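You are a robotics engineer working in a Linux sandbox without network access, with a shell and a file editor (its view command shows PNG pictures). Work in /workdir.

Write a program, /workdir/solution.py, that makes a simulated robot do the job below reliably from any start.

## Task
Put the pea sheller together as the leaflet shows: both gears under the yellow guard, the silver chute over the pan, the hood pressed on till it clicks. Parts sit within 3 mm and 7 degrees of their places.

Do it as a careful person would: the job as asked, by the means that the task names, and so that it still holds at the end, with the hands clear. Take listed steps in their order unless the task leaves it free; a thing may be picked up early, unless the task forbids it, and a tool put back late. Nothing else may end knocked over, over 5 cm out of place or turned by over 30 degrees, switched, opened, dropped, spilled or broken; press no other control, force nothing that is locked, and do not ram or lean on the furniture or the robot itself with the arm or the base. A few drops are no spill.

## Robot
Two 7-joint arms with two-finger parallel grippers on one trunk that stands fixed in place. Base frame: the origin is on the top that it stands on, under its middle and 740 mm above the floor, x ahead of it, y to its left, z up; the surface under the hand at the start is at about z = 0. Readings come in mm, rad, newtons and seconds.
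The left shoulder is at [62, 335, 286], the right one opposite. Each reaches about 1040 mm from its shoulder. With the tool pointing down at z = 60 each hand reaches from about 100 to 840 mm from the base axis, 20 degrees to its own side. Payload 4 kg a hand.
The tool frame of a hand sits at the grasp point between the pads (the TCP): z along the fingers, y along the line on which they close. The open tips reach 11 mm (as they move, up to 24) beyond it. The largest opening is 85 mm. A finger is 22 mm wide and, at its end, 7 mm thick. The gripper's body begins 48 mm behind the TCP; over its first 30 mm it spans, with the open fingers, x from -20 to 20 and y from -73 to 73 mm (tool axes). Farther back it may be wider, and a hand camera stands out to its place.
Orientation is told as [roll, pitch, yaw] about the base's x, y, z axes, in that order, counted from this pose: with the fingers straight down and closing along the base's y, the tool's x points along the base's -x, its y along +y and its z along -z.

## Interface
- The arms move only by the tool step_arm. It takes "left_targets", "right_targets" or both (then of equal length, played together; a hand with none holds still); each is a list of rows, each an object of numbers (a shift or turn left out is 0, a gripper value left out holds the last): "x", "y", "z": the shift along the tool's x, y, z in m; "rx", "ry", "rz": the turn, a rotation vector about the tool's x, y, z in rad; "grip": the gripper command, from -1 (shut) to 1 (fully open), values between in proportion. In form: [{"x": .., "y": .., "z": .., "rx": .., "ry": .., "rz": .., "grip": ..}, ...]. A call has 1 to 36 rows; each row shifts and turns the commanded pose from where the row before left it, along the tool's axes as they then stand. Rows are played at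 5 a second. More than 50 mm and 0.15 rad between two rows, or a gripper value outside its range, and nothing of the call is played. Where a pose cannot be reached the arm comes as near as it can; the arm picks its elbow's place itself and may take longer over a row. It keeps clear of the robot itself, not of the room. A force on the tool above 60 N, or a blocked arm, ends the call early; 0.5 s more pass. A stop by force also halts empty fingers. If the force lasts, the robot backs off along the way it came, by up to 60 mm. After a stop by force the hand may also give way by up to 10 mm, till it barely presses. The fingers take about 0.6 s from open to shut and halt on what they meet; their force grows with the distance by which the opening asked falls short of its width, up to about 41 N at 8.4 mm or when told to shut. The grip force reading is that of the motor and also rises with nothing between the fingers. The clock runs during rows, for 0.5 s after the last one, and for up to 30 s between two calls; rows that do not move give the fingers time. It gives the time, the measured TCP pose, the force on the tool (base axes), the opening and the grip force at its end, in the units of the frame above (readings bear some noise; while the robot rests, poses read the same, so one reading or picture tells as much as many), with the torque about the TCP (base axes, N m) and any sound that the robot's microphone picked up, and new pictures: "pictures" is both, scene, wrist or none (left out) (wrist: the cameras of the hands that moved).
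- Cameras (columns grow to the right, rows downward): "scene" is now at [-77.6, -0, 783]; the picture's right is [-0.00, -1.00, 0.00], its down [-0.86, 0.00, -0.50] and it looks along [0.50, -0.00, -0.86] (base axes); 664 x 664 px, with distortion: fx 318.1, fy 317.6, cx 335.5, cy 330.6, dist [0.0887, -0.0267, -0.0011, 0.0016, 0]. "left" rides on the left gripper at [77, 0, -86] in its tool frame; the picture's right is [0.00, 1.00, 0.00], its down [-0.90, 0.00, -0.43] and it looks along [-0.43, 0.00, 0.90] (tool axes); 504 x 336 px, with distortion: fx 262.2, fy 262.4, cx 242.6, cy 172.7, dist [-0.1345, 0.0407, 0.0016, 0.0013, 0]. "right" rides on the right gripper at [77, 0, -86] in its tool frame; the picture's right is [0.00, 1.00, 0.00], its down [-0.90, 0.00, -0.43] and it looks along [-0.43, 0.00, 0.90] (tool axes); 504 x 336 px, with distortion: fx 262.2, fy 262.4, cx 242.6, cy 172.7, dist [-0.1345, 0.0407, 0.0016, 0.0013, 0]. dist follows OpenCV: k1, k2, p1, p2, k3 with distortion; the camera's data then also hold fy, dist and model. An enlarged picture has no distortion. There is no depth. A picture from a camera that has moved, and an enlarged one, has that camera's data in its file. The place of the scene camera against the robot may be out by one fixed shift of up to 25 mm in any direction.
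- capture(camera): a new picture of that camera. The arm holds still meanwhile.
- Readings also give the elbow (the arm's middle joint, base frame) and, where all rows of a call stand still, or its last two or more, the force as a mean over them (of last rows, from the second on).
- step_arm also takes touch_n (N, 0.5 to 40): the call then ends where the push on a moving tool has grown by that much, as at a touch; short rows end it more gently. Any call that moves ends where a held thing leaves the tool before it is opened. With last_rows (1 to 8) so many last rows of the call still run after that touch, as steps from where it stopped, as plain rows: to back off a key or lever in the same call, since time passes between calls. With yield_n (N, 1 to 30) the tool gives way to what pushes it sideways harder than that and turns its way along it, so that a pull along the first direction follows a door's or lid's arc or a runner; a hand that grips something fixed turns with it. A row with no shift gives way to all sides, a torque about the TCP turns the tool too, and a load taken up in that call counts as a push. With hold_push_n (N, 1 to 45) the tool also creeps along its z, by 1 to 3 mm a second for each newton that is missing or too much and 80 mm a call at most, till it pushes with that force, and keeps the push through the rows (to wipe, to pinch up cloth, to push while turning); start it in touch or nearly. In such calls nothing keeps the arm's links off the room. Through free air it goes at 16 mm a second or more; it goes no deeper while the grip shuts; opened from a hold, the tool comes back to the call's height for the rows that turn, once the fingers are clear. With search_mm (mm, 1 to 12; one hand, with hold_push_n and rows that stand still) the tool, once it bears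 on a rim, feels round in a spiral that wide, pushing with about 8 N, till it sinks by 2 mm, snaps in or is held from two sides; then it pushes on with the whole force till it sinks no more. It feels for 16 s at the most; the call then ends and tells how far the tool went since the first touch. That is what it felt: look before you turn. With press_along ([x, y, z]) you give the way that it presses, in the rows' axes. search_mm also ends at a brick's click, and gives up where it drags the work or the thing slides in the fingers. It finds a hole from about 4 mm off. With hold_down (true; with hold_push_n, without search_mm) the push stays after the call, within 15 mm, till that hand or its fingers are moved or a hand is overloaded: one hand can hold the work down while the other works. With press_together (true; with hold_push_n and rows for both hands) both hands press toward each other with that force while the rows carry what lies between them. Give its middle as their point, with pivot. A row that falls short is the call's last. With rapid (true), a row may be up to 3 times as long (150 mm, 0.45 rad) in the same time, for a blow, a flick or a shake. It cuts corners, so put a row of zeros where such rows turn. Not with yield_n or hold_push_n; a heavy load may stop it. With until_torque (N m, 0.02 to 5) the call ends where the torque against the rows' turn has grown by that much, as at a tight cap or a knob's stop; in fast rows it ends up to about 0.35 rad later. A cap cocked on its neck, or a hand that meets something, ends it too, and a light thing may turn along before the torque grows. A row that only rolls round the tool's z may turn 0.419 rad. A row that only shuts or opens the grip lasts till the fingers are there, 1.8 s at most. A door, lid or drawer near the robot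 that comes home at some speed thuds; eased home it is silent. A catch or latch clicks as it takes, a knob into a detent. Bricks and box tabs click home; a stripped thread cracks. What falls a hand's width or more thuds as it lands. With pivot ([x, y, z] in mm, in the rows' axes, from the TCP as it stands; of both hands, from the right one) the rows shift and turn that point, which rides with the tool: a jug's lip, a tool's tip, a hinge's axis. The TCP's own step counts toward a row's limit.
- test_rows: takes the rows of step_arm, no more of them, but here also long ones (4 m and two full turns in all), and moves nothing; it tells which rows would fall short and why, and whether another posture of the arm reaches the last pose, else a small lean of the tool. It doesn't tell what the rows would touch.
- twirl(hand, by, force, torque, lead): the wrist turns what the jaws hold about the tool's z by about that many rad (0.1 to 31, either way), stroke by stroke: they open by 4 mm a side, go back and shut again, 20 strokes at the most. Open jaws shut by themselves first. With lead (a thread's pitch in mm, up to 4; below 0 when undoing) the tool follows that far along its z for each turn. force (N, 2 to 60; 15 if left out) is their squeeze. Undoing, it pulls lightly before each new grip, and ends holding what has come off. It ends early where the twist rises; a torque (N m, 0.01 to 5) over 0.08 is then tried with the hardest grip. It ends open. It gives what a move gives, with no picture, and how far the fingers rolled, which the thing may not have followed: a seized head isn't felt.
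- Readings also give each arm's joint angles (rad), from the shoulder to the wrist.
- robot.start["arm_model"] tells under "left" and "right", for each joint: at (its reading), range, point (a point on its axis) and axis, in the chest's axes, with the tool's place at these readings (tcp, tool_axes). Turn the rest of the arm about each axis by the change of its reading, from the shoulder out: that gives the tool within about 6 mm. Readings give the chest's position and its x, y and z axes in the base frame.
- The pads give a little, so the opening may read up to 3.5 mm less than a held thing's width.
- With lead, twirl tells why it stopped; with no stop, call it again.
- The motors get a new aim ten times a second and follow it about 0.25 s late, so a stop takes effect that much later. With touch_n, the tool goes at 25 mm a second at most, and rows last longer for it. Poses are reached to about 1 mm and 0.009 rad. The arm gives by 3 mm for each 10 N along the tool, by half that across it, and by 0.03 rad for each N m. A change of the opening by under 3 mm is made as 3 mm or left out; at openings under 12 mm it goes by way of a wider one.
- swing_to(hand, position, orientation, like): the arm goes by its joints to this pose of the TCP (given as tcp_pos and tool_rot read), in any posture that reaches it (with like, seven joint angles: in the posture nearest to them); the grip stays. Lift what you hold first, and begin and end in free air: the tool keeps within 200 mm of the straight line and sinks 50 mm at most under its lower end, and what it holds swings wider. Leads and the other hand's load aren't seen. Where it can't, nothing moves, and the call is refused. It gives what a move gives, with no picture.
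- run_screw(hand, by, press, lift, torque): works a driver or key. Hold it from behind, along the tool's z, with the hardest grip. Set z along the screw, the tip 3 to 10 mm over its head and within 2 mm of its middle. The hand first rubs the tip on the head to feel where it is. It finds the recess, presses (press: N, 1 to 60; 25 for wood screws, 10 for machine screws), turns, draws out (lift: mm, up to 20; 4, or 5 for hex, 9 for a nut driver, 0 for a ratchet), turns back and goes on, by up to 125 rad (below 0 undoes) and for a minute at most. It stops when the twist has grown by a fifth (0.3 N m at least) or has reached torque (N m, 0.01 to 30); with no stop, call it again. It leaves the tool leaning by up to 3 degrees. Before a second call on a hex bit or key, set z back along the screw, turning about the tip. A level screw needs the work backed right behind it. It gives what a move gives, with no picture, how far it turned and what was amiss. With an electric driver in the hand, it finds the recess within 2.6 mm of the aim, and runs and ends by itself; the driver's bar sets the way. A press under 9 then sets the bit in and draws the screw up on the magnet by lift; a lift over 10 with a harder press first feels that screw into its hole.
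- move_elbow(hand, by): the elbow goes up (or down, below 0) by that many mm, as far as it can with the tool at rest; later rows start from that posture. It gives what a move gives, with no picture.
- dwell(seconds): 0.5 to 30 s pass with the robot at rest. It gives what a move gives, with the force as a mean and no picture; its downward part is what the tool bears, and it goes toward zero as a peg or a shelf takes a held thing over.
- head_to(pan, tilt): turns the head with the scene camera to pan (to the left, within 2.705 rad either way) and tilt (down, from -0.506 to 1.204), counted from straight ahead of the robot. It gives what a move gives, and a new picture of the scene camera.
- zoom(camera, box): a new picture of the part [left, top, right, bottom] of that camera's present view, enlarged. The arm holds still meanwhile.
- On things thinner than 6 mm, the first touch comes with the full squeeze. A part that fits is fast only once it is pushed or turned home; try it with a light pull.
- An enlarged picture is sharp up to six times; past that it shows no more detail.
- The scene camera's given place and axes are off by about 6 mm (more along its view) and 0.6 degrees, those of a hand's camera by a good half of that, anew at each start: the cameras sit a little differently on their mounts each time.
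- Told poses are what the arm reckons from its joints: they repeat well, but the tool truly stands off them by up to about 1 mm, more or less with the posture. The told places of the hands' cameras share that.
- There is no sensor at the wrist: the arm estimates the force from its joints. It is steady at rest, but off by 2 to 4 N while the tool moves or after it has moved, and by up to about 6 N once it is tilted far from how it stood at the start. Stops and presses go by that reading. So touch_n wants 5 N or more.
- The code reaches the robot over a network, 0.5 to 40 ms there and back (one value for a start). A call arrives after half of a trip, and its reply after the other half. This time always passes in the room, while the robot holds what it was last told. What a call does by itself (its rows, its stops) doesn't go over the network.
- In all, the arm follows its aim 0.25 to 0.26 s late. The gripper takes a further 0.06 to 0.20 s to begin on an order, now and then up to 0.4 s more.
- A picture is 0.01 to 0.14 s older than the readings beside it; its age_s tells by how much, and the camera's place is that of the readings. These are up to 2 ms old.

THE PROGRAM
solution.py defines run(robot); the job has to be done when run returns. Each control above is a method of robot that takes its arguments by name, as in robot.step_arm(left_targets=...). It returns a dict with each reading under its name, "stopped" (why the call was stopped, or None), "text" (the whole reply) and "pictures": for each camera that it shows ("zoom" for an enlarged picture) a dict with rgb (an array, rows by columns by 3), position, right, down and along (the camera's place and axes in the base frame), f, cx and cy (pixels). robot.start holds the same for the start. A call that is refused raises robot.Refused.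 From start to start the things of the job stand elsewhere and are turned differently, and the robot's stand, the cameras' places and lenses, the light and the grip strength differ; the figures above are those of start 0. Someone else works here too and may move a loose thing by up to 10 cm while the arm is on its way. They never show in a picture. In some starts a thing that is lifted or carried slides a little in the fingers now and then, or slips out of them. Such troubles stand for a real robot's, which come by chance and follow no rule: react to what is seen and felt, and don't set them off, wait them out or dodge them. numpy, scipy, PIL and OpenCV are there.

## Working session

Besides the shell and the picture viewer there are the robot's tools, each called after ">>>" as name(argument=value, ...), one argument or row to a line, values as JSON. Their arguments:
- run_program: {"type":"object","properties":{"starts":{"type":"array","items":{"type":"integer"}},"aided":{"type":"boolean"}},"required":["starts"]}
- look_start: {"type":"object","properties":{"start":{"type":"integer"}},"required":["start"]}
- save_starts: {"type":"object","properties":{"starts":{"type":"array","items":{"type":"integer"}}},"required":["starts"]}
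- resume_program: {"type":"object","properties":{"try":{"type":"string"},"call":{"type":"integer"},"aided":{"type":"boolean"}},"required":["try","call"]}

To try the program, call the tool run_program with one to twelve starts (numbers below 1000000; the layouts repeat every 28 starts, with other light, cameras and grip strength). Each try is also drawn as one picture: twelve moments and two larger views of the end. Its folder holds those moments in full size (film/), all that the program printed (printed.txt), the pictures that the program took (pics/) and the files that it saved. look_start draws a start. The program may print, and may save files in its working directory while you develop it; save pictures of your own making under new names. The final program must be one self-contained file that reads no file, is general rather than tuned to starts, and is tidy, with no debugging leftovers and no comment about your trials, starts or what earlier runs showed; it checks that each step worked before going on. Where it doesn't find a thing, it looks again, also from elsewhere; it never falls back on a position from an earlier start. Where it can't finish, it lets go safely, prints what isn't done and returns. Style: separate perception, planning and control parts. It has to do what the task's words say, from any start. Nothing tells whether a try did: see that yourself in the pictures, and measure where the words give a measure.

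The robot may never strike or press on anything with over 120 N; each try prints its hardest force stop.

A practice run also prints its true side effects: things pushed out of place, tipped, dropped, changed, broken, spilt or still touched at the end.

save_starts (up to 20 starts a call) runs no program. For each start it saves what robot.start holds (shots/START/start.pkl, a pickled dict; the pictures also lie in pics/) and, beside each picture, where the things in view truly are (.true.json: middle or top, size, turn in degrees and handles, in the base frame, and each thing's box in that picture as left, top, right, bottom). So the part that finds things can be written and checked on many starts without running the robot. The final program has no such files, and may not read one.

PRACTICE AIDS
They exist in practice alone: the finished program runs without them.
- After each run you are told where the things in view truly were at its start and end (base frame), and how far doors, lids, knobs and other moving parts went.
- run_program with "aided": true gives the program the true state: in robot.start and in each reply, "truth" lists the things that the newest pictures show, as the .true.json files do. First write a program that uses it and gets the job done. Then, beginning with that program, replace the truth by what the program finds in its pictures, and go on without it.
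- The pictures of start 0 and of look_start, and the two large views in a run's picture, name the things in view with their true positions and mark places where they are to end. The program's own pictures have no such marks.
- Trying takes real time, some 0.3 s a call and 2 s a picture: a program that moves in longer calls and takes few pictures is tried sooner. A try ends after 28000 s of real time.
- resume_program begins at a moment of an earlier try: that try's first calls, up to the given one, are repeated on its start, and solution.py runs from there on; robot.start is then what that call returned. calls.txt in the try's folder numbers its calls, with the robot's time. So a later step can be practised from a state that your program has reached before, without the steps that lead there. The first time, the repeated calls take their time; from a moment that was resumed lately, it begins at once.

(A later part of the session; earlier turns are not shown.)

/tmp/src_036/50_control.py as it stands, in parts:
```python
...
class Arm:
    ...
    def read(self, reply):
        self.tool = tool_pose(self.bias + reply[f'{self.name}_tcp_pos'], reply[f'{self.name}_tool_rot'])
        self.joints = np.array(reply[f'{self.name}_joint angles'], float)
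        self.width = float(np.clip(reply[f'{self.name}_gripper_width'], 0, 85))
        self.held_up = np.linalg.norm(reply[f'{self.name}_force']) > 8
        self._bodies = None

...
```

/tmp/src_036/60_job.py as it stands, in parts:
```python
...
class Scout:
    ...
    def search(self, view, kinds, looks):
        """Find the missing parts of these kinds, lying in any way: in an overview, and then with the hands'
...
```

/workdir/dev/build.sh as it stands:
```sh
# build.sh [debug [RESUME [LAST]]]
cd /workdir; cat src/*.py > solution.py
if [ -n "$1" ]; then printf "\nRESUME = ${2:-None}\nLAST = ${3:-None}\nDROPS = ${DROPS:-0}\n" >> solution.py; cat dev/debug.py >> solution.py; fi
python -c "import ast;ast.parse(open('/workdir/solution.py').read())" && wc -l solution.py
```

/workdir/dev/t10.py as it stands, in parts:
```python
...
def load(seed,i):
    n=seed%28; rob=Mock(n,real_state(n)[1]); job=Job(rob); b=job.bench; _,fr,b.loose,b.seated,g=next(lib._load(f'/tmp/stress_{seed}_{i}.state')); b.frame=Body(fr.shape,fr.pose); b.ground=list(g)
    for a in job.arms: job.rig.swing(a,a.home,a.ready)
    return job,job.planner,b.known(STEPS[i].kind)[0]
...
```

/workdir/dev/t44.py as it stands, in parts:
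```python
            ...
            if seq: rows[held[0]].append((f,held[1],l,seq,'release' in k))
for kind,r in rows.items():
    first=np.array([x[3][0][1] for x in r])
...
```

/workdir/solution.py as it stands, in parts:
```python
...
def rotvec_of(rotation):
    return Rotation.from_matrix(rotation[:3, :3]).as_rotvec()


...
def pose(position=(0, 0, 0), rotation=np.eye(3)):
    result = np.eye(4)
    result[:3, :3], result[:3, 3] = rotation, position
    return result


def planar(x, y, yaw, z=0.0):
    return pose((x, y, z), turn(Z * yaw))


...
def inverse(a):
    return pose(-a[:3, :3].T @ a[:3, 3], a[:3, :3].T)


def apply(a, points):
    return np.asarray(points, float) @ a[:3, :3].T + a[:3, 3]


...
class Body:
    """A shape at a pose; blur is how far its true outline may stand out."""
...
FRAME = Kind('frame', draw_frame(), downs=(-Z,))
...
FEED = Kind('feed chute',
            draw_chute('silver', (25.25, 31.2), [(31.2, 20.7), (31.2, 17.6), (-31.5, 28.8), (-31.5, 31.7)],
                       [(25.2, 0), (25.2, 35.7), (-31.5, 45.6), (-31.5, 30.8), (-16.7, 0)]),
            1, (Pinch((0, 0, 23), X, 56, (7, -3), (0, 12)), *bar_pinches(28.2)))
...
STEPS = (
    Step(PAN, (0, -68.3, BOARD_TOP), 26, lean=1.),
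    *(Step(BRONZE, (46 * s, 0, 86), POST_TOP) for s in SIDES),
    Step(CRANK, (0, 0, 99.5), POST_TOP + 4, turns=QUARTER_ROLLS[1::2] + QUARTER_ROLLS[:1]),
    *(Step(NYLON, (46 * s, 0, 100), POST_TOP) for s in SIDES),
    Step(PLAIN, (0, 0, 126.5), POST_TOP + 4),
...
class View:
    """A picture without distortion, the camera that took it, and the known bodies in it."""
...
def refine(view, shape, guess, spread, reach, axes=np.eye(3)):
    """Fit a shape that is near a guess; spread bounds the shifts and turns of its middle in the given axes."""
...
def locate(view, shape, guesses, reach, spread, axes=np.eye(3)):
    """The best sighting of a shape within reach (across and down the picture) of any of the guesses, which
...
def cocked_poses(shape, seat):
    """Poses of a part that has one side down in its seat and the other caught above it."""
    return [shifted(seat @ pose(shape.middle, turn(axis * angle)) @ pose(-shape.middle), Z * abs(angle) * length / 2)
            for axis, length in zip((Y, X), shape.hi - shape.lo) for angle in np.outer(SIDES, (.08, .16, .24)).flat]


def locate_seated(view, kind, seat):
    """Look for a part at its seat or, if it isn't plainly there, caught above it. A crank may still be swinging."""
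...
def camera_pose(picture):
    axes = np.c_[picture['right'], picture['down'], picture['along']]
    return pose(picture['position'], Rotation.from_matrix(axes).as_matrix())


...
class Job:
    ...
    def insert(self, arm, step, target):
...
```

```bash
cd /workdir; sed -n 286,345p src/60_job.py; grep -n "^SURE\|^CLEAR" src/*.py; sed -n '/^def locate(/,/^def locate_seated/p' src/30_perception.py; sed -n '/^class Dragnet/,/^def discover/p' src/30_perception.py | head -150
```

```text
                    seen = locate_near(view, other.kind, other.pose, 10)
                    other.pose = seen.pose if seen.score > CLEAR else other.pose
                    view.hiders.append(other)
            return

    def check_seat(self, arm, step):
        """Whether a part that was felt to go home is in its seat; one that is plainly caught above it counts as
        loose again. The first look is from where the hand is."""
        seat, shape = self.bench.seat(step), step.kind.shape
        for from_here in (True, False):
            if not from_here:
                self.face(arm, apply(seat, thinned(shape.points, 150)))
            seen = locate_seated(self.cameras.close_up(arm, apply(seat, shape.verts), 20), step.kind, seat)
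            if self.bench.holds(step, seen.pose, 4.5) and seen.score > SURE - .08:
                break
        else:
            if seen.score > SURE + .15:
                self.bench.add(step.kind, seen.pose, astray=True)
                return False
        self.bench.fill(step)
        return True

    def doubt(self, arm, thing):
        """Forget a thing that wasn't as it was seen. If it lay astray, or has misled before, look all round there."""
        again = any(kind is thing.kind and np.linalg.norm(spot - thing.centre) < 25 for kind, spot in self.mirages)
        self.bench.loose.remove(thing)
        self.mirages.append((thing.kind, thing.centre))
        if again or thing.astray:
            self.hunt(arm, thing, [thing.kind])

    def hunt(self, arm, body, kinds):
        """Look from all sides for missing parts of these kinds, lying in any way round where a body is or was, and
        then whether the parts that only stand in a low rim have been knocked out of it."""
        centre, height = np.r_[body.pose[:2, 3], 72], 95 if body is self.bench.frame else body.centre[2]
        views = [self.cameras.in_detail(arm, middle, 140) for middle in self.circle(arm, body, height, 310)]
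        if len(views) < 2:
            return
        for kind in kinds:
            self.fish(Dragnet(views, kind, centre, self.bench.bodies(), self.lots))
        for step in STEPS:
            thing = self.bench.sitter(step)
            if thing and step.kind in (PAN, GUARD):
                self.recheck(Dragnet(views, step.kind, centre, self.bench.bodies(thing), self.lots), step)

    def fish(self, net):
        """Enter in the record what a dragnet finds, which may have dropped into a seat or be caught above it."""
        steps = [step for step in STEPS if step.kind is net.kind and not self.bench.sitter(step)]
        seen = net.haul([shifted(self.bench.seat(step), Z * height) for step in steps for height in range(0, 65, 4)])
        if seen.score > SURE + .05:
            filled = [step for step in steps if self.bench.holds(step, seen.pose)]
            if filled:
                self.bench.fill(filled[0])
            else:
                self.bench.add(net.kind, seen.pose, astray=not net.kind.lies_flat(seen.pose))

    def recheck(self, net, step):
        """Take a part off the record of seated ones if the views plainly show it elsewhere, or its seat empty."""
        home = net.fitted(step.kind.shape, self.bench.seat(step))
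        if home.shown < .25 or (home.score > SURE and self.bench.holds(step, home.pose)):
            return
src/30_perception.py:7:SURE = .5       # the score from which a sighting counts
src/30_perception.py:8:CLEAR = .63     # and from which there is no need to look for a better one
def locate(view, shape, guesses, reach, spread, axes=np.eye(3)):
    """The best sighting of a shape within reach (across and down the picture) of any of the guesses, which
    share about one middle. They are slid in the plane of the first two axes; the best few are then fitted."""
    middle, grain = apply(guesses[0], shape.middle), coarse_grain(shape)
    size = np.linalg.norm(shape.verts - shape.middle, axis=1).max()
    patch = view.crop(middle, 1.3 * size + np.max(reach) + 6 * grain, grain)
    span = (np.ones(2) * reach / grain).astype(int)

    def slide(maps, pixels, *first):
        windows = sliding_window_view(maps, 2 * span[::-1] + 1, axis=(-2, -1))
        column, row = np.clip(np.round(pixels).astype(int) - span, 0, len(patch.rgb) - 2 * span - 1).T
        return windows[(*first, row, column)].sum(axis=0) / (len(pixels) + 4)
    ranked = []
    for guess in guesses:
        _, pixels, across, _ = outline(patch, shape, guess, 260)
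        colours = [slide(patch.paint(name), spots) for name, spots in painted(patch, shape, guess, 40).items()]
        if len(pixels) > 10 and colours:
            merit = slide(patch.strokes, pixels, facing_of(across)) * (.3 + np.mean(colours, axis=0))
            shift = np.array(np.unravel_index(merit.argmax(), merit.shape)[::-1]) - span
            start = apply(guess, shape.middle)
            moved = patch.points_at(patch.pixels(start) + shift, start, axes[:, 2]) - start
            ranked.append((merit.max(), shifted(guess, moved)))
    ranked.sort(key=lambda entry: -entry[0])
    best, tried = Sighting(guesses[0]), []
    for merit, guess in ranked:
        if len(tried) == 4 or merit < max(.3, .82 * ranked[0][0]):
            break
        if all(angle_between(guess, other) > .2 or gap_between(guess, other) > 3 * grain for other in tried):
            tried.append(guess)
            best = max(best, refine(view, shape, guess, spread, 2.8 * grain, axes), key=score_of)
    return polished(view, shape, best, spread, axes) if view.grain(middle) < .6 else best


def lying_spread(kind):
    """How far a thing may be off its resting pose: rollers may lean on something, and the frame is first seen
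    by a camera whose height is still in doubt."""
    if kind is FRAME:
        return 15, 15, 15, .0003, .0003, .2
    return (10, 10, 4, .06, .06, .2) if kind in (PLAIN, CRANK) else (10, 10, .5, .005, .005, .2)


def grounded(view, kind, seen):
    """A sighting, slid along the line of sight onto the table or the board if it all but rests there."""
    down, twin = kind.down_of(seen.pose)
    middle = apply(seen.pose, kind.shape.middle)
    level = turned_about(seen.pose, middle, rotvec_of(rotation_between(twin[:3, :3] @ down, -Z)))
    lift = min(np.array([0, BOARD_TOP]) - apply(level, kind.shape.verts)[:, 2].min(), key=abs)
    if kind is FRAME or abs(lift) > 5 or angle_between(level, seen.pose) > .09:
        return seen
    ray = middle - view.eye
    level = shifted(level, ray * lift / ray[2])
    return replace(seen, pose=level) if judge(view, kind.shape, level).score > seen.score - .2 else seen


def likelihood(kind, seen):
    """What speaks for a sighting against others: a good fit, of much of a big thing, that lies in a usual way."""
    fullness = .15 * seen.colours + .3 * seen.shown + .2 * np.log(kind.shape.radius / 40)
    return seen.score * (.6 + fullness) - .14 * (not kind.lies_ready(seen.pose))


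def likeliest(view, kind, sightings):
    return grounded(view, kind, max(sightings, key=functools.partial(likelihood, kind)))


def locate_lying(view, kind, point, reach, downs):
    """Look for a kind of thing near a point, lying any way round with one of these sides down."""
    sightings = []
    for _, group in itertools.groupby(downs, lambda down: tuple(down) if kind.readiness(down) > .99 else None):
        guesses = []
        for down in group:
            alike = sum(down @ twin[:3, :3] @ down > .99 for twin in kind.twins)
            middle = view.points_at(view.pixels(point), apply(kind.resting(down, 0, 0, 0), kind.shape.middle))
            guesses += [kind.resting(down, *middle[:2], yaw) for yaw in turn_steps(kind.shape, np.pi / alike)[1:]]
        sightings.append(locate(view, kind.shape, guesses, reach, lying_spread(kind)))
    return likeliest(view, kind, sightings)


def blobs(view, kind, allowed, most):
    """Points over the table where the view shows unexplained corners in a kind's colour, the likeliest first."""
    shape = kind.shape
    height = apply(kind.resting(kind.downs[0], 0, 0, 0), shape.middle)
    grain = view.grain(view.points_at(np.array(view.rgb.shape[1::-1]) / 2, height))
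    size = min(shape.step * np.sqrt(shape.paints[shape.paint].sum()), 1.2 * shape.radius) / grain / 4
    colour, texture = quartered(view.paint(shape.paint)), view.texture
    rows, columns = np.nonzero(cv2.dilate(texture.sum(axis=2), np.ones((9, 9), np.uint8)) > .05)
    points = view.points_at(np.c_[columns, rows] * 4 + 1.5, 3 * Z)
    free = np.zeros_like(colour)
    free[rows, columns] = allowed(points) & in_sight(points, view.eye, view.hiders)
    xx, yy, xy = np.moveaxis(cv2.GaussianBlur(texture * free[..., None], (0, 0), size / 2), -1, 0)
    corners = np.maximum(xx + yy - np.hypot(xx - yy, 2 * xy), 0)
    likely = np.sqrt(corners * size) * cv2.GaussianBlur(colour * free, (0, 0), size / 2.5)
    peaks = (likely >= cv2.dilate(likely, np.ones((int(size) | 3,) * 2, np.uint8))) & (likely > .12)
    rows, columns = np.nonzero(peaks)
    order = np.argsort(-likely[rows, columns])[:most]
    return view.points_at(np.c_[columns, rows][order] * 4 + 1.5, height)


def overlap(view, *pair):
    """Whether two bodies would take up much the same place in a view."""
    return any(other.hides(2 * apply(one.pose, thinned(one.shape.skin, 150)) - view.eye, view.eye, 2).mean() > .5
               for one, other in (pair, pair[::-1]))


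def discover(view, wanted, allowed, anyhow=False, claims=()):
    """The wanted things that a view shows, up to so many of each kind, lying as they usually do or 'anyhow'.
    Where several kinds fit one thing the fullest fit has it; 'claims' are earlier sightings that compete for it."""
    wanted, claims, hiders, tried, found = dict(wanted), list(claims), view.hiders, [], []

    def scan(kind):
        downs = [down for down in kind.downs if anyhow or kind.readiness(down) > .99]
        for point in blobs(view, kind, functools.partial(allowed, kind), wanted[kind] + 5):
            if sum(other is kind and seen.score > CLEAR and seen.shown > .75 for other, seen in claims) >= wanted[kind]:
                return
            if all(other is not kind or np.linalg.norm(point - spot) > 6 for other, spot in tried):
                tried.append((kind, point))
                claims.append((kind, locate_lying(view, kind, point, 7 + .45 * kind.shape.radius, downs)))

    for least in (CLEAR, CLEAR, SURE, SURE):
        for kind in wanted:
            if wanted[kind] > sum(other is kind and seen.score > least for other, seen in claims):
                scan(kind)
        for kind, seen in sorted(claims, key=lambda claim: -likelihood(*claim)):
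            thing = Thing(kind.shape, seen.pose, 3, kind)
            if wanted[kind] > 0 and seen.score + .05 * seen.colours > least + .05:
                claims.remove((kind, seen))
                if not any(overlap(view, thing, other) for other in found):
                    wanted[kind] -= 1
                    found.append(thing)
        view.hiders = hiders + found
    return found


def discover_leaflet(view, allowed):
    """The leaflet's pose, or None. Its sheet is found as a patch of printed paper, and then fitted by its border."""
    blank = cv2.morphologyEx(cv2.blur(view.rgb, (3, 3)), cv2.MORPH_CLOSE, np.ones((35, 35), np.uint8))
    red, blue, light = hues_of(quartered(blank))
    ink = cv2.GaussianBlur(ramp(light - hues_of(quartered(view.rgb))[2], .05, .15), (0, 0), 4)
    bright = ramp(light - np.percentile(light, 99), -.4, -.2) * ramp(light - view.light, .1, .3)
    paper = np.pad(grey(red, blue) * bright * ramp(ink, .03, .15), 1)
    corners = LEAFLET.shape.prisms[0].verts[[0, 1, 4]]
    across, up = (grid.reshape(-1, 1) for grid in np.meshgrid(*[np.linspace(-.06, 1.06, 10)] * 2))
    sheet = corners[0] + across * (corners[2] - corners[0]) + up * (corners[1] - corners[0])
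    inside = ((np.abs(across - .5) < .5) & (np.abs(up - .5) < .5))[:, 0]
    weights = np.where(inside, 1 / inside.sum(), -1 / (~inside).sum())

    def paper_at(points):
        column, row = np.moveaxis(np.clip(view.pixels(points) / 4 + 1, 0, np.array(paper.shape[::-1]) - 1), -1, 0)
        return paper[row.astype(int), column.astype(int)]
    spots = np.stack(np.meshgrid(np.arange(0, 1100, 15.), np.arange(-800, 800, 15.), 0.), axis=-1).reshape(-1, 3)
    spots = spots[allowed(spots) & (paper_at(spots + Z * sheet[:, 2].mean()) > .3)]
    if not len(spots):
        return None
    yaws = np.arange(90) * np.pi / 45
    merits = np.array([paper_at(spots[:, None] + apply(planar(0, 0, yaw), sheet)) @ weights for yaw in yaws])
    if merits.max() < .6:
        return None
    yaw, spot = np.unravel_index(merits.argmax(), merits.shape)
    blank = View(blank, view.f, view.middle, view.camera, view.hiders, view.light)
    return refine(blank, LEAFLET.shape, planar(*spots[spot, :2], yaws[yaw]), (15, 15, .1, 3e-4, 3e-4, .05), 14).pose


def lookalikes(kind, at):
    """The pose, and those that a poor view may have taken for it."""
    if kind is GUARD:
        return [at, at @ pose(kind.shape.centre) @ HALF_TURN @ pose(-kind.shape.centre)]
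    if kind is CRANK:
        return [at, at @ pose(rotation=turn(X * (np.pi + np.sign(at[2, 1]) * .164)))]
    return [at]


def turned_about(at, point, rotvec):
    return pose(point, turn(rotvec)) @ pose(-point) @ at


def locate_near(view, kind, at, reach):
    """Look for a lying thing that was last seen at a pose."""
    middle = apply(at, kind.shape.middle)
    guesses = [[turned_about(alike, middle, Z * yaw) for yaw in turn_steps(kind.shape, .3)]
               for alike in lookalikes(kind, at)]
    return likeliest(view, kind, [locate(view, kind.shape, group, reach, lying_spread(kind)) for group in guesses])


def backing(view, shape, at, rival):
    """How well a view bears out those edges of a shape at a pose that it wouldn't have at a rival pose;
    a half if there are none."""
    (_, pixels, across, _), (_, others, ways, _) = (outline(view, shape, one, 900) for one in (at, rival))
    grain = view.grain(apply(at, shape.middle))
    gaps, near = (pixels[:, None] - others) * grain, max(1, 2.5 * grain)
    shared = ((np.abs(across @ ways.T) > .85) & (np.abs(np.sum(gaps * across[:, None], axis=2)) < near)
              & (np.linalg.norm(gaps, axis=2) < near + 1.5 * shape.step))
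    own = ~shared.any(axis=1)
    return (support(view, pixels[own], across[own], grain).sum() + 3) / (own.sum() + 6) if own.any() else .5


def right_way_round(view, kind, seen):
    """A sighting, or its reverse if the few edges in which the two differ speak for that."""
    if kind not in REVERSALS:
        return seen
    shape = kind.shape
    reverse = seen.pose @ turned_about(np.eye(4), shape.middle, REVERSALS[kind] * np.pi)
    other = refine(view, shape, reverse, lying_spread(kind), 1.5)
    lead = backing(view, shape, other.pose, seen.pose) - backing(view, shape, seen.pose, other.pose)
    return grounded(view, kind, other) if lead > .04 and other.score > seen.score - .2 else seen


def locate_afresh(view, kind, at):
    """Look closely for a lying thing that was last seen at a pose, but may lie otherwise."""
    seen = locate_near(view, kind, at, 20)
    if seen.score < SURE + .08 or not kind.lies_ready(seen.pose):
        other = locate_lying(view, kind, apply(at, kind.shape.centre), 24, kind.downs)
        seen = max(seen, other, key=functools.partial(likelihood, kind))
    return seen


def locate_held(view, kind, tool, grip):
    """Look for a part between the pads, where it may have slid or swung since it was at 'grip' in the tool's axes."""
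    axes, pads = tool[:3, :3], apply(tool, 16 * Z)
    alikes = lookalikes(kind, tool @ grip) if kind is GUARD else [tool @ grip]

    def within(swing, slides):
        guesses = [shifted(turned_about(alike, pads, axes[:, 1] * angle), axes[:, 2] * slide)
                   for alike in alikes for angle in turn_steps(kind.shape, swing) for slide in slides]
        return locate(view, kind.shape, guesses, (1.5, 4 + 14 * swing), (3, .4, 3, .015, .1, .015), axes)
    still = refine(view, kind.shape, tool @ grip, (3, .4, 3, .015, .03, .015), 2, axes)
    near, far = within(.07, (0, 2)), within(.45, (0, -3, 3, 6, 9))
    return max(near, far, still, key=lambda seen: seen.score - .02 * (seen is not near)
               - .3 * min(angle_between(seen.pose, alike) for alike in alikes))


def cocked_poses(shape, seat):
    """Poses of a part that has one side down in its seat and the other caught above it."""
    return [shifted(seat @ pose(shape.middle, turn(axis * angle)) @ pose(-shape.middle), Z * abs(angle) * length / 2)
            for axis, length in zip((Y, X), shape.hi - shape.lo) for angle in np.outer(SIDES, (.08, .16, .24)).flat]


def locate_seated(view, kind, seat):
class Dragnet:
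    """A search in several views for a part that may lie in any way, on or in the bodies round a point.
    Many poses are drawn by lot, and the best are varied again and again in finer and finer pictures."""

    def __init__(self, views, kind, centre, bodies, lots):
        self.views = [view.with_hiders(view.hiders + bodies) for view in views]
        self.kind, self.centre, self.bodies, self.lots = kind, centre, bodies, lots
        self.shape = PLAIN.shape if kind is CRANK else kind.shape
        self.size = np.linalg.norm(self.shape.verts - self.shape.middle, axis=1).max()
        self.levels = [[self.patch(view, min(self.size / parts, grain)) for view in self.views]
                       for parts, grain in ((16, 2.4), (22, 1.8), (32, 1.3))]

    def patch(self, view, grain):
        crop = view.crop(self.centre, 170, grain)
        return crop, strange_strokes(crop)

    def say(self, places):
        """How much each view counts at each place."""
        say = np.array([.15 + .85 * view.shows(places) for view in self.views])
        return say / np.maximum(say.sum(axis=0), 2)

    def seeds(self):
        """Places close to a support where the views show edges in the part's colour."""
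        places = self.centre + self.lots.uniform((-150, -150, -70), (150, 150, 110), (100000, 3))
        room = np.min([places[:, 2]] + [body.shape.distance(apply(inverse(body.pose), places))
                                        for body in self.bodies], axis=0)
        places, votes = places[(room > 4) & (room < .8 * self.size)], 0
        for (patch, strokes), weight in zip(self.levels[0], self.say(places)):
            blur = functools.partial(cv2.GaussianBlur, ksize=(0, 0), sigmaX=.3 * self.size / patch.grain(self.centre))
            likely = blur(patch.paint(self.shape.paint) * blur(strokes.max(axis=0).astype(np.float32)))
            votes += weight * likely[tuple(np.clip(patch.pixels(places), 0, len(likely) - 1).astype(int).T[::-1])]
        return places[best_apart(places, votes, .7 * self.size, 3, 1500)]

    def attitudes(self, count):
        """Rotations, of which half are those of a part that lies on a level support."""
        level = np.array([self.kind.resting(down, 0, 0, yaw)[:3, :3]
                          for down in self.kind.downs for yaw in np.arange(48) * np.pi / 24])
        rotations = Rotation.from_quat(self.lots.normal(size=(count, 4))).as_matrix()
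        rotations[::2] = self.lots.choice(level, len(rotations[::2]))
        return rotations

    def guesses(self, seeds, apart):
        """Some likely poses that are bred from these places of the part's middle, and kept about that far apart."""
        places, say = np.repeat(seeds, 30, axis=0), np.repeat(self.say(seeds), 30, axis=1)
        rotations = self.attitudes(len(places))
        for patches, (each, most, noise) in zip(self.levels, ((50, 1500, .3), (10, 300, .18), (3, 75, .08))):
            def merit_of(at, turned, weights):
                return sum(weight * merits(*patch, self.shape, at, turned) for patch, weight in zip(patches, weights))
            kept = best_apart(places, merit_of(places, rotations, say), apart, each, most)
            places, rotations, say, brood = places[kept], rotations[kept], say[:, kept], min(60, 9000 // most)
            for _ in range(4):
                steps = self.lots.normal(0, noise, (len(kept), brood, 6)) * np.linspace(0, 1, brood)[:, None]
                steps = steps.reshape(-1, 6)
                places = np.repeat(places, brood, axis=0) + steps[:, :3] * self.size / 2
                rotations = Rotation.from_rotvec(steps[:, 3:]).as_matrix() @ np.repeat(rotations, brood, axis=0)
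                merit = merit_of(places, rotations, np.repeat(say, brood, axis=1))
                best = merit.reshape(-1, brood).argmax(axis=1) + brood * np.arange(len(kept))
                places, rotations, merit = places[best], rotations[best], merit[best]
        return [pose(places[k] - rotations[k] @ self.shape.middle, rotations[k])
                for k in best_apart(places, merit, apart, 2, 36)]

    def judged(self, shape, at):
        seen = [judge(view, shape, at) for view in self.views]
        shown, above_table = np.array([one.shown for one in seen]), ramp(apply(at, shape.verts)[:, 2].min(), -14, -4)
        return Sighting(at, above_table * shown @ [one.score for one in seen] / max(shown.sum(), 1.2), shown.mean())

    def fitted(self, shape, guess):
        pivot = pose(apply(guess, shape.middle))
        rest = inverse(pivot) @ guess
        x = adjust(shape, self.views, lambda x, _: pivot @ nudge(x) @ rest, (5, 5, 5, .2, .2, .2), (2.5, 2, 1.5, 1, 1))
        return self.judged(shape, pivot @ nudge(x) @ rest)

    def haul(self, hunches=()):
        """The best sighting. 'Hunches' are poses that are worth a try in any case. If nothing is clear at first,
        the places that came off best are searched again more closely."""
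        found = [self.fitted(self.shape, guess) for guess in (*self.guesses(self.seeds(), self.size), *hunches)]
        found.sort(key=score_of, reverse=True)
        if found[0].score < CLEAR:
            middles = np.repeat([apply(seen.pose, self.shape.middle) for seen in found[:5]], 300, axis=0)
            seeds = self.lots.normal(middles, .15 * self.size)
            found += [self.fitted(self.shape, guess) for guess in self.guesses(seeds, self.size / 4)]
        return self.set_right(max(found, key=score_of).pose)

    def set_right(self, at):
        """The best sighting of the whole part among the poses that look much like this one."""
        shape = self.kind.shape
        turns = [np.eye(4)] + [turned_about(np.eye(4), self.shape.middle, axis * np.pi) for axis in (X, Y, Z)]
        if self.kind is CRANK:
            turns = [way @ pose(rotation=turn(X * roll)) for way in turns[::3] for roll in np.arange(0, 6.3, .1)]
            turns = sorted(turns, key=lambda way: -self.judged(shape, at @ way).score)[:4]
        best = max((self.fitted(shape, at @ way) for way in turns), key=score_of)
        if self.kind is PLAIN:
            best.pose = best.pose @ pose(rotation=turn(-X * np.arctan2(*best.pose[2, 1:3])))
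        return best


def calibrate(views, frame, spread):
    """The frame's pose, and the hand camera's error on its mount, from that camera's views of the frame."""
    spread, corners = np.r_[spread, 3.5, 3.5, 3.5, .008, .008, .008], thinned(FRAME.shape.verts, 20)
    rough = [(view, locate_near(view, FRAME, frame, 18)) for view in views]

    def placing(x, view):
        return view.camera @ inverse(nudge(x[6:])) @ inverse(view.camera) @ frame @ nudge(x[:6])

    def misses(x):
        gaps = [view.pixels(apply(placing(x, view), corners)) - view.pixels(apply(seen.pose, corners))
                for view, seen in rough if seen.score > SURE]
        return np.r_[np.ravel(gaps) / 3, x / spread]
    start = least_squares(misses, np.zeros(12), x_scale=spread).x
    x = adjust(FRAME.shape, views, placing, spread, (3, 2.5, 2, 1.5, 1, 1, .7), start)
    score = np.mean([judge(view, FRAME.shape, placing(x, view)).score for view in views])
    return frame @ nudge(x[:6]), nudge(x[6:]), score


def stitched(tiles):
    """One view from enlarged pictures that a camera took from one place."""
    f = max(tile.f for tile in tiles)
    corners = [(np.array([(0, 0), tile.rgb.shape[1::-1]]) - tile.middle) * f / tile.f for tile in tiles]
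    lo, hi = np.min(corners, axis=(0, 1)), np.max(corners, axis=(0, 1))
    rgb = np.zeros((*(hi - lo).astype(int)[::-1], 3), np.uint8)
    for tile in tiles:
        scale = f / tile.f
        cv2.warpAffine(tile.rgb, np.c_[np.eye(2) * scale, -lo - scale * tile.middle], rgb.shape[1::-1], rgb,
                       cv2.INTER_CUBIC, cv2.BORDER_TRANSPARENT)
    return View(rgb, f, -lo, tiles[0].camera, tiles[0].hiders)
```

```bash
cd /workdir; cat > dev/t45.py <<'E'
import glob,re,collections,sys
import numpy as np
num=lambda s:np.array([float(x) for x in re.findall(r'-?\d+\.?\d*(?:e-?\d+)?',s)])
rows=collections.defaultdict(list)
for f in sorted(glob.glob('runs/*/log.txt')):
    if int(f[5:8])<int(sys.argv[1]): continue
    L=open(f).read().splitlines()
    for i,l in enumerate(L):
        m=re.search(r'locate_seated (.*?) (\d\.\d\d) shown (\S+)',l)
        if m:
            second=any('face' in k for k in L[i-4:i]) and not any('release' in k for k in L[i-2:i])
            off=num(l.split(' off ')[1])
            rows[m[1]].append((float(m[2]),float(m[3]),np.linalg.norm(off),second))
            if second: print(f[5:-8],l[14:200],'|',L[i+1][14:70])
for k,r in rows.items():
    r=np.array(r); a=r[r[:,3]==0]
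    print(k,len(a),'score pct',np.percentile(a[:,0],[0,1,5,50]).round(2),'shown',np.percentile(a[:,1],[0,5,50]).round(2),'off',np.percentile(a[:,2],[50,95,99,100]).round(1))
E
python dev/t45.py 22
```

```text
036_start263  locate_seated hull chute 0.85 shown 0.90 at [488.69  22.74 107.47]  off [-1.09 -1.3   3.41] | INT Setback: the hull chute is caught above its seat.
pea pan 103 score pct [0.74 0.75 0.82 0.93] shown [0.82 0.85 0.92] off [0.7 1.1 1.3 1.3]
bronze bearing 199 score pct [0.88 0.89 0.9  0.93] shown [0.36 0.41 0.46] off [0.6 1.1 1.2 1.5]
crank roller 98 score pct [0.47 0.49 0.6  0.71] shown [0.82 0.87 0.94] off [1.1 1.7 1.9 2. ]
nylon bearing 187 score pct [0.86 0.87 0.88 0.92] shown [0.58 0.61 0.64] off [1.1 1.7 1.9 2.1]
plain roller 91 score pct [0.62 0.63 0.64 0.71] shown [0.88 0.92 0.97] off [0.7 1.3 1.4 1.4]
pressure block 176 score pct [0.76 0.87 0.89 0.92] shown [0.74 0.75 0.78] off [0.6 1.1 1.2 1.3]
hull chute 82 score pct [0.5  0.76 0.83 0.88] shown [0.78 0.78 0.9 ] off [1.3 2.  2.7 4.7]
feed chute 79 score pct [0.7  0.75 0.78 0.83] shown [0.87 0.87 0.89] off [1.4 1.7 1.9 1.9]
gear guard 79 score pct [0.75 0.76 0.84 0.88] shown [0.45 0.47 0.82] off [0.8 1.5 1.8 1.8]
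hood 79 score pct [0.68 0.68 0.7  0.75] shown [0.58 0.67 0.85] off [0.8 1.6 2.1 2.9]
```

```bash
cd /workdir; sed -n 1,135p src/50_control.py; cat > dev/t46.py <<'E'
import glob,re,collections,sys
import numpy as np
exec(open('dev/t44.py').read().split('for kind,r')[0])
for kind,r in rows.items():
    out=[]
    for f,h,fr,seq,rel in r:
        if any(s[0]=='probe' for s in seq):
            L=open(f).read().splitlines(); i=L.index(h)
            t=next(k for k in L[i:] if 'travel' in k); goal=num(t.split(' to ')[1].split('off')[0])
            out.append(' '.join(str((b-goal)[:2].round(1).tolist()) for a,b in seq if a=='probe')+('' if rel else ' LIFTED'))
    print(kind,out)
for kind in ('hull chute','feed chute'):
    a=[]
    for f,h,fr,seq,rel in rows[kind]:
        L=open(f).read().splitlines(); i=L.index(h)
        t=next(k for k in L[i:] if 'travel' in k); off=num(t.split(' off ')[1].split(']')[0])
        if num(t.split(' to ')[1].split('off')[0])[0]>380: a.append(np.r_[off[:2],seq[0][1][:2],len(seq)>1])
    a=np.array(a); print(kind,'ok',a[a[:,4]==0].mean(0).round(2),a[a[:,4]==0].std(0).round(2),'blocked',a[a[:,4]==1].mean(0).round(2),a[a[:,4]==1].std(0).round(2),np.corrcoef(a[:,0],a[:,2])[0,1])
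E
python dev/t46.py 20
```

```text
# =============================================================================================
# Control: the arms and the cameras
# =============================================================================================

class Setback(Exception):
    """Something went wrong that another attempt may mend."""


def tool_pose(position, angles):
    return pose(position, Rotation.from_euler('xyz', angles).as_matrix() @ TOOL_DOWN)


def camera_pose(picture):
    axes = np.c_[picture['right'], picture['down'], picture['along']]
    return pose(picture['position'], Rotation.from_matrix(axes).as_matrix())


class Arm:
    """One arm: what was last read of it, and what it holds."""

    def __init__(self, name, start):
        self.name = name
        self.chain = Chain(start['arm_model'][name], pose(start['chest position'], np.transpose(start['chest axes'])))
        self.ready = np.array([.1, .1, 0, 1.1, 0, 1.65, 1.57])
        self.home = self.chain.forward(self.ready)[0]
        self.porch = self.chain.forward(self.ready + .5 * np.eye(7)[0])[0]     # from here the joints swing home
        self.parked = self.chain.bodies(self.ready, 85, 8)
        self.foot = self.parked[0]
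        self.load = None
        self.trail = []             # the waypoints that the hand has passed since it was last at home
        self.bias = np.zeros(3)     # from where the joints say that the tool is, to where it is
        self.read(start)
        self.aim = self.tool
        self.mount = inverse(self.tool) @ camera_pose(start['pictures'][name])

    def read(self, reply):
        self.tool = tool_pose(self.bias + reply[f'{self.name}_tcp_pos'], reply[f'{self.name}_tool_rot'])
        self.joints = np.array(reply[f'{self.name}_joint angles'], float)
        self.width = float(np.clip(reply[f'{self.name}_gripper_width'], 0, 85))
        self.held_up = np.linalg.norm(reply[f'{self.name}_force']) > 8
        self._bodies = None

    def sent_to(self, aim):
        """Keep track of the commanded pose, from which rows count. It isn't told, but each call ends close to it
        unless something holds the hand up."""
        close = gap_between(aim, self.tool) < 2.5 and angle_between(aim, self.tool) < .025
        self.aim = aim if self.held_up else part_way(aim, self.tool, .15 if close else 1)

    def correct(self, shift):
        """From now on, take the tool to be that far across the table from where it was thought to be."""
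        shift = shift * (1, 1, 0)
        self.bias, self.tool, self.aim = self.bias + shift, shifted(self.tool, shift), shifted(self.aim, shift)

    @property
    def at_home(self):
        return gap_between(self.tool, self.home) < 15

    def bodies(self):
        self._bodies = self._bodies or self.chain.bodies(self.joints, self.width, 8)
        return self._bodies

    def hand(self):
        return Body(draw_hand(round(self.load.width if self.load else self.width)), self.tool, .8)

    def held(self):
        return Body(self.load.kind.shape, self.tool @ self.load.grip, 1)


class Rig:
    """The robot's controls, in poses instead of rows."""

    def __init__(self, robot):
        self.robot = robot
        self.arms = [Arm(name, robot.start) for name in HANDS]
        self.heard = ''
        self.blocked = False        # whether the room stopped an arm in the last rows played

    def call(self, control, **arguments):
        try:
            reply = getattr(self.robot, control)(**arguments)
        except self.robot.Refused as refusal:
            raise Setback(f'the robot refused {control}: {refusal}') from None
        for arm in self.arms:
            if f'{arm.name}_tcp_pos' in reply:
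                arm.read(reply)
        self.heard += str(reply.get('heard') or '')
        return reply

    @staticmethod
    def rows(start, poses):
        steps = [inverse(a) @ b for a, b in zip([start] + poses, poses)]
        return [dict(zip(('x', 'y', 'z', 'rx', 'ry', 'rz'), map(float, np.r_[step[:3, 3] / 1000, rotvec_of(step)])))
                for step in steps]

    def reaches(self, arm, waypoints):
        """Whether the robot says that the arm can follow a path once the other one is parked."""
        try:
            reply = self.robot.test_rows(**{f'{arm.name}_targets': self.rows(arm.aim, waypoints[:36])})
        except self.robot.Refused:
            return False
        in_the_way = 'other arm' in reply['text'] and not all(other.at_home for other in self.arms if other is not arm)
        return in_the_way or 'fall short' not in reply['text']

    def play(self, arm, poses, **options):
        """Go through the poses, one a row; whether that ended unhindered."""
        for first in range(0, len(poses), 36):
            batch = poses[first:first + 36]
            stopped = self.call('step_arm', **{f'{arm.name}_targets': self.rows(arm.aim, batch)}, **options)['stopped']
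            arm.sent_to(arm.tool if stopped else batch[-1])
            self.blocked = 'blocked' in (stopped or '')
            if stopped:
                return False
        return True

    def travel(self, arm, waypoints, stride=47):
        """Go along straight lines through free air, halting at corners; whether the hand got there.
        An arm that is blocked on the way goes back a little."""
        poses, ends, joints = [], [arm.aim] + waypoints, arm.joints
        arm.trail = ends[:-1] if arm.at_home else arm.trail + ends[:-1]
        for index, (start, goal) in enumerate(zip(ends, waypoints)):
            if gap_between(start, goal) > .02 or angle_between(start, goal) > .001:
                leg, joints = paced(arm.chain, joints, start, goal, stride)
                poses += leg
                onward = ends[min(index + 2, len(waypoints))] - goal
                if gap_between(start, goal) > 8 and unit((goal - start)[:3, 3]) @ unit(onward[:3, 3]) < .8:
                    poses.append(goal)
        unhindered = self.play(arm, poses or waypoints[-1:])
        if self.blocked and poses:
            passed = np.argmin([gap_between(at, arm.tool) + 300 * angle_between(at, arm.tool) for at in poses])
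            self.play(arm, between(arm.aim, (ends[:1] * 2 + poses)[passed], 20))
            self.blocked = True
        return unhindered and gap_between(arm.tool, waypoints[-1]) < 6 and angle_between(arm.tool, waypoints[-1]) < .05

pea pan ['[-1.2, 0.8]', '[-0.5, 1.1]', '[-1.1, 1.8]', '[-1.2, 3.6]']
bronze bearing ['[-0.3, -0.3] [0.9, -1.0] LIFTED']
crank roller []
nylon bearing ['[-0.1, -0.9] [0.5, -0.9]', '[-0.1, 0.8]', '[0.0, 0.8]', '[-0.1, -1.1] [-0.1, -1.1]', '[0.3, -0.8]', '[-0.1, -1.1]']
plain roller []
pressure block []
hull chute ['[-0.6, 0.6]', '[-0.6, -1.2]', '[0.3, 1.0]', '[-1.1, -0.6]', '[-0.9, -1.2]', '[-0.5, 0.6]', '[0.4, 0.7]', '[-1.0, -0.4]', '[0.3, -0.5]', '[-1.3, -0.2]', '[-1.0, -1.2]', '[-1.1, -0.0]', '[-0.8, -0.7]', '[0.3, -0.0]', '[-0.9, -0.2]', '[-0.5, -0.2] [-1.3, 1.0]', '[-0.8, -1.1]']
feed chute ['[-0.7, -1.2]', '[-0.2, -1.6]', '[3.4, -3.7] [3.6, -2.6] LIFTED', '[-0.8, -1.5]', '[-0.9, -1.1]', '[-1.2, -0.7]', '[-1.0, -1.2]', '[-0.6, -1.5]', '[0.4, -1.8]', '[-0.6, -1.0]', '[0.4, -1.4]', '[-0.8, -1.9]', '[-1.1, -1.7]', '[-0.3, -1.2]']
gear guard ['[0.4, -0.7]', '[-0.5, -2.1]']
hood ['[-3.3, -0.1]', '[-1.9, -0.7]', '[-3.2, 0.8]', '[2.5, -0.6]', '[1.7, -0.3]', '[1.9, -0.3]', '[-3.1, 0.0]', '[3.1, 0.0]', '[2.2, 0.3]', '[3.4, -0.3]', '[-1.0, 0.4]', '[0.0, -3.2]', '[-2.3, -0.2]', '[0.1, 0.6]', '[0.5, -2.7]', '[2.6, 0.0]', '[2.2, -0.2]']
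hull chute ok [-0.03 -0.02  0.35 -0.38  0.  ] [0.35 0.35 0.33 0.4  0.  ] blocked [ 0.08  0.06  0.55 -0.24  1.  ] [0.46 0.38 0.52 0.43 0.  ] 0.36929748370211707
feed chute ok [-0.07 -0.05  0.35 -0.34  0.  ] [0.36 0.48 0.41 0.36 0.  ] blocked [ 0.16  0.05  0.78 -0.33  1.  ] [0.41 0.45 0.39 0.36 0.  ] 0.42663445273768485
```

```bash
cd /workdir; sed -n '/^class Cameras/,$p' src/50_control.py; cat runs/040_start291/pics/299_zoom.json; sed -n '/^class View/,/def pixels/p' src/30_perception.py; sed -n '/^class Bench/,/def holds/p' src/40_planning.py
```

```text
class Cameras:
    """Takes enlarged pictures, with each camera's pose corrected by what has been learnt of its error."""

    def __init__(self, rig, bench):
        self.rig, self.bench = rig, bench
        self.lenses = rig.robot.start['pictures']
        self.errors = {name: np.eye(4) for name in self.lenses}

    def frame_of(self, name, camera, points):
        """The box in a camera's plain picture that holds these points."""
        lens = self.lenses[name]
        local = apply(inverse(camera @ self.errors[name]), points)
        flat = np.clip(local[:, :2] / np.maximum(local[:, 2:], 1), -1.1, 1.1)
        squared = np.sum(flat ** 2, axis=1, keepdims=True)
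        first, second = lens.get('dist', (0, 0))[:2]
        pixels = flat * (1 + first * squared + second * squared ** 2) * lens['f'] + (lens['cx'], lens['cy'])
        size = np.array(lens['rgb'].shape[1::-1])
        lo, hi = np.clip(pixels.min(0), 0, size), np.clip(pixels.max(0), 0, size)
        extent = size * np.clip(np.max((hi - lo) / size), .22, 1)
        corner = np.clip((lo + hi - extent) / 2, 0, size - extent)
        return corner, extent

    def take(self, name, corner, extent, hiders):
        size = np.tile(self.lenses[name]['rgb'].shape[1::-1], 2)
        frame = np.clip(np.r_[corner, corner + extent], 0, size)
        picture = self.rig.call('zoom', camera=name, box=[int(side) for side in frame])['pictures']['zoom']
        bias = sum(arm.bias for arm in self.rig.arms if arm.name == name)
        return View(picture['rgb'], picture['f'], (picture['cx'], picture['cy']),
                    shifted(camera_pose(picture), bias) @ self.errors[name], hiders)

    def tiled(self, name, corner, extent, hiders):
        return stitched([self.take(name, corner + extent / 2 * np.array(tile) - 4, extent / 2 + 8, hiders)
                         for tile in itertools.product((0, 1), repeat=2)])

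    def robot_bodies(self, but=None):
        limbs = [body for arm in self.rig.arms if arm is not but for body in arm.bodies()]
        return [Body(HEAD_POST, np.eye(4), 4)] + limbs

    def overview(self):
        """The whole table, as the scene camera sees it."""
        corners = np.array([(x, y, 0) for x in (-40, 1090) for y in (-560, 520)])
        window = self.frame_of('scene', camera_pose(self.lenses['scene']), corners)
        return self.tiled('scene', *window, self.robot_bodies())

    def all_round(self, arm):
        """All that a hand's camera sees."""
        size = np.array(self.lenses[arm.name]['rgb'].shape[1::-1])
        return self.tiled(arm.name, np.zeros(2), size, self.robot_bodies(arm) + [arm.foot, arm.hand()])

    def window(self, arm, points, margin):
        """The box in the picture of a hand's camera that holds the space round these points."""
        around = (np.asarray(points)[:, None] + margin * np.vstack([np.eye(3), -np.eye(3)])).reshape(-1, 3)
        return self.frame_of(arm.name, arm.tool @ arm.mount, around)

    def close_up(self, arm, points, margin, but=None):
        """The space round these points, as a hand's camera sees it, with all known things in it."""
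        hiders = [arm.hand(), Body(HEAD_POST, np.eye(4), 2), arm.foot, *self.bench.bodies(but)]
        return self.take(arm.name, *self.window(arm, points, margin), hiders)

    def in_detail(self, arm, point, margin):
        """The space round a point, as a hand's camera sees it in four pictures."""
        hiders = [arm.hand(), Body(HEAD_POST, np.eye(4), 2), arm.foot]
        return self.tiled(arm.name, *self.window(arm, [point], margin), hiders)
{"position": [476.8, -57.2, 332.8], "right": [0.8622, 0.5065, 0.0035], "down": [0.504, -0.8585, 0.0949], "along": [0.051, -0.08, -0.9955], "f": 532.5, "cx": 250.5, "cy": 162.4, "age_s": 0.133}class View:
    """A picture without distortion, the camera that took it, and the known bodies in it."""

    def __init__(self, rgb, f, middle, camera, hiders=(), light=None):
        self.rgb, self.f, self.middle, self.camera = rgb, f, np.array(middle, float), camera
        self.hiders = list(hiders)
        self.light = np.median(hues_of(rgb[::8, ::8])[2]) if light is None else light
        self._paints = {}

    def with_hiders(self, hiders):
        return View(self.rgb, self.f, self.middle, self.camera, hiders, self.light)

    @property
    def eye(self):
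        return self.camera[:3, 3]

    def pixels(self, points):
class Bench:
    """What is known of the table and of the things on it."""

    def __init__(self, arms):
        self.frame = None
        self.loose, self.seated = [], []
        self.ground = []        # the corners of the frame and of the places from which parts were taken
        self.taken = []         # those parts, as they lay, and wherever else they were to be laid
        self._feet = [arm.chain.shoulder[:2] for arm in arms] + [np.array([-30, 0])]
        self._air = [point for arm in arms for point in (*arm.chain.skeleton(arm.joints)[:, :2],
                                                         *ringed(arm.chain.skeleton(arm.ready), 20))]
        self._outlines = {}

    def outlines(self):
        """The outline of what is known to be table, and that of the space which is known to be free of walls."""
        key = (len(self.ground), *self.loose)
        if key not in self._outlines:
            used = self.ground + [corner for thing in self.loose if thing.kind is not LEAFLET
                                  for corner in footprint(thing)]
            table = self._feet + used + [leaflet.centre[:2] for leaflet in self.known(LEAFLET)]
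            air = self._air + ringed(used, 50) + ringed(table, 20)
            self._outlines = {key: (ConvexHull(table).equations, ConvexHull(air).equations)}
        return self._outlines[key]

    def within_table(self, points):
        return depth_within(self.outlines()[0], points)

    def overhang(self, points):
        return -depth_within(self.outlines()[1], points).min()

    def bodies(self, but=None):
        return [body for body in (self.frame, *self.loose, *self.seated) if body not in (None, but)]

    def add(self, kind, at, astray=False):
        self.loose.append(Thing(kind.shape, at, kind=kind, astray=astray))

    def take(self, thing):
        self.loose.remove(thing)
        self.taken.append(thing)
        self.ground += footprint(thing)

    def known(self, kind):
        return [thing for thing in self.loose if thing.kind is kind]

    def missing(self, kind):
        return kind.count - sum(thing.kind is kind for thing in self.loose + self.seated)

    def lost(self):
        """The kinds of which one is missing that a hand may have had."""
        return [kind for kind in PARTS if self.missing(kind) and any(thing.kind is kind for thing in self.taken)]

    def seat(self, step):
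        return self.frame.pose @ pose(step.seat)

    def sitter(self, step):
        """The thing in a step's seat, or None."""
        return next((thing for thing in self.seated if gap_between(thing.pose, self.seat(step)) < 1), None)

    def holds(self, step, at, slack=2.8):
```

```bash
cd /workdir; sh dev/build.sh; cat > dev/t47.py <<'E'
import sys,json; sys.path.insert(0,'/workdir')
from solution import *
from PIL import Image
np.set_printoptions(precision=2,suppress=True)
for n in (296,299):
    j=json.load(open(f'runs/040_start291/pics/{n}_zoom.json')); rgb=np.array(Image.open(f'runs/040_start291/pics/{n}_zoom.png').convert('RGB'))
    cam=camera_pose(j); F=planar(490,-30,0)
    seated=lambda F:[Body(s.kind.shape,F@pose(s.seat)) for s in STEPS[:10]]
    v=View(rgb,j['f'],(j['cx'],j['cy']),cam,seated(F)+[Body(FEED.shape,F@pose(STEPS[10].seat),10)])
    fr=refine(v,FRAME.shape,F,(4,4,4,.005,.005,.005),5); F=fr.pose; print('frame',fr.score,F[:3,3])
    v.hiders=seated(F)+[Body(FRAME.shape,F)]
    seat=F@pose(STEPS[10].seat)
    s=locate_seated(v,FEED,seat); m=FEED.shape.middle
    print(n,'seated',s.score,s.shown,apply(s.pose,m)-apply(seat,m),np.degrees(rotvec_of(inverse(seat)@s.pose)))
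    s=locate(v,FEED.shape,[seat]+cocked_poses(FEED.shape,seat),14,(5,5,3,.1,.1,.1))
    print(n,'wide',s.score,s.shown,apply(s.pose,m)-apply(seat,m),np.degrees(rotvec_of(inverse(seat)@s.pose)))
E
python dev/t47.py
```

```text
2937 solution.py
frame 0.21009397182150977 [489.98 -27.86   1.53]
296 seated 0.4509359483354635 0.8966346153846154 [-6.39  2.5   6.48] [-4.38 -1.53  3.73]
296 wide 0.5650887288637899 0.937046004842615 [-7.77 -2.33  9.83] [22.65 -4.29  1.14]
frame 0.5227432507411168 [488.79 -28.02   1.76]
299 seated 0.5508312678763915 0.9813519813519813 [-6.62  0.57 11.39] [ 1.95 11.37  3.14]
299 wide 0.6460902670326121 0.9871134020618557 [-9.52 -5.77  0.98] [-1.03  6.36  2.95]
```

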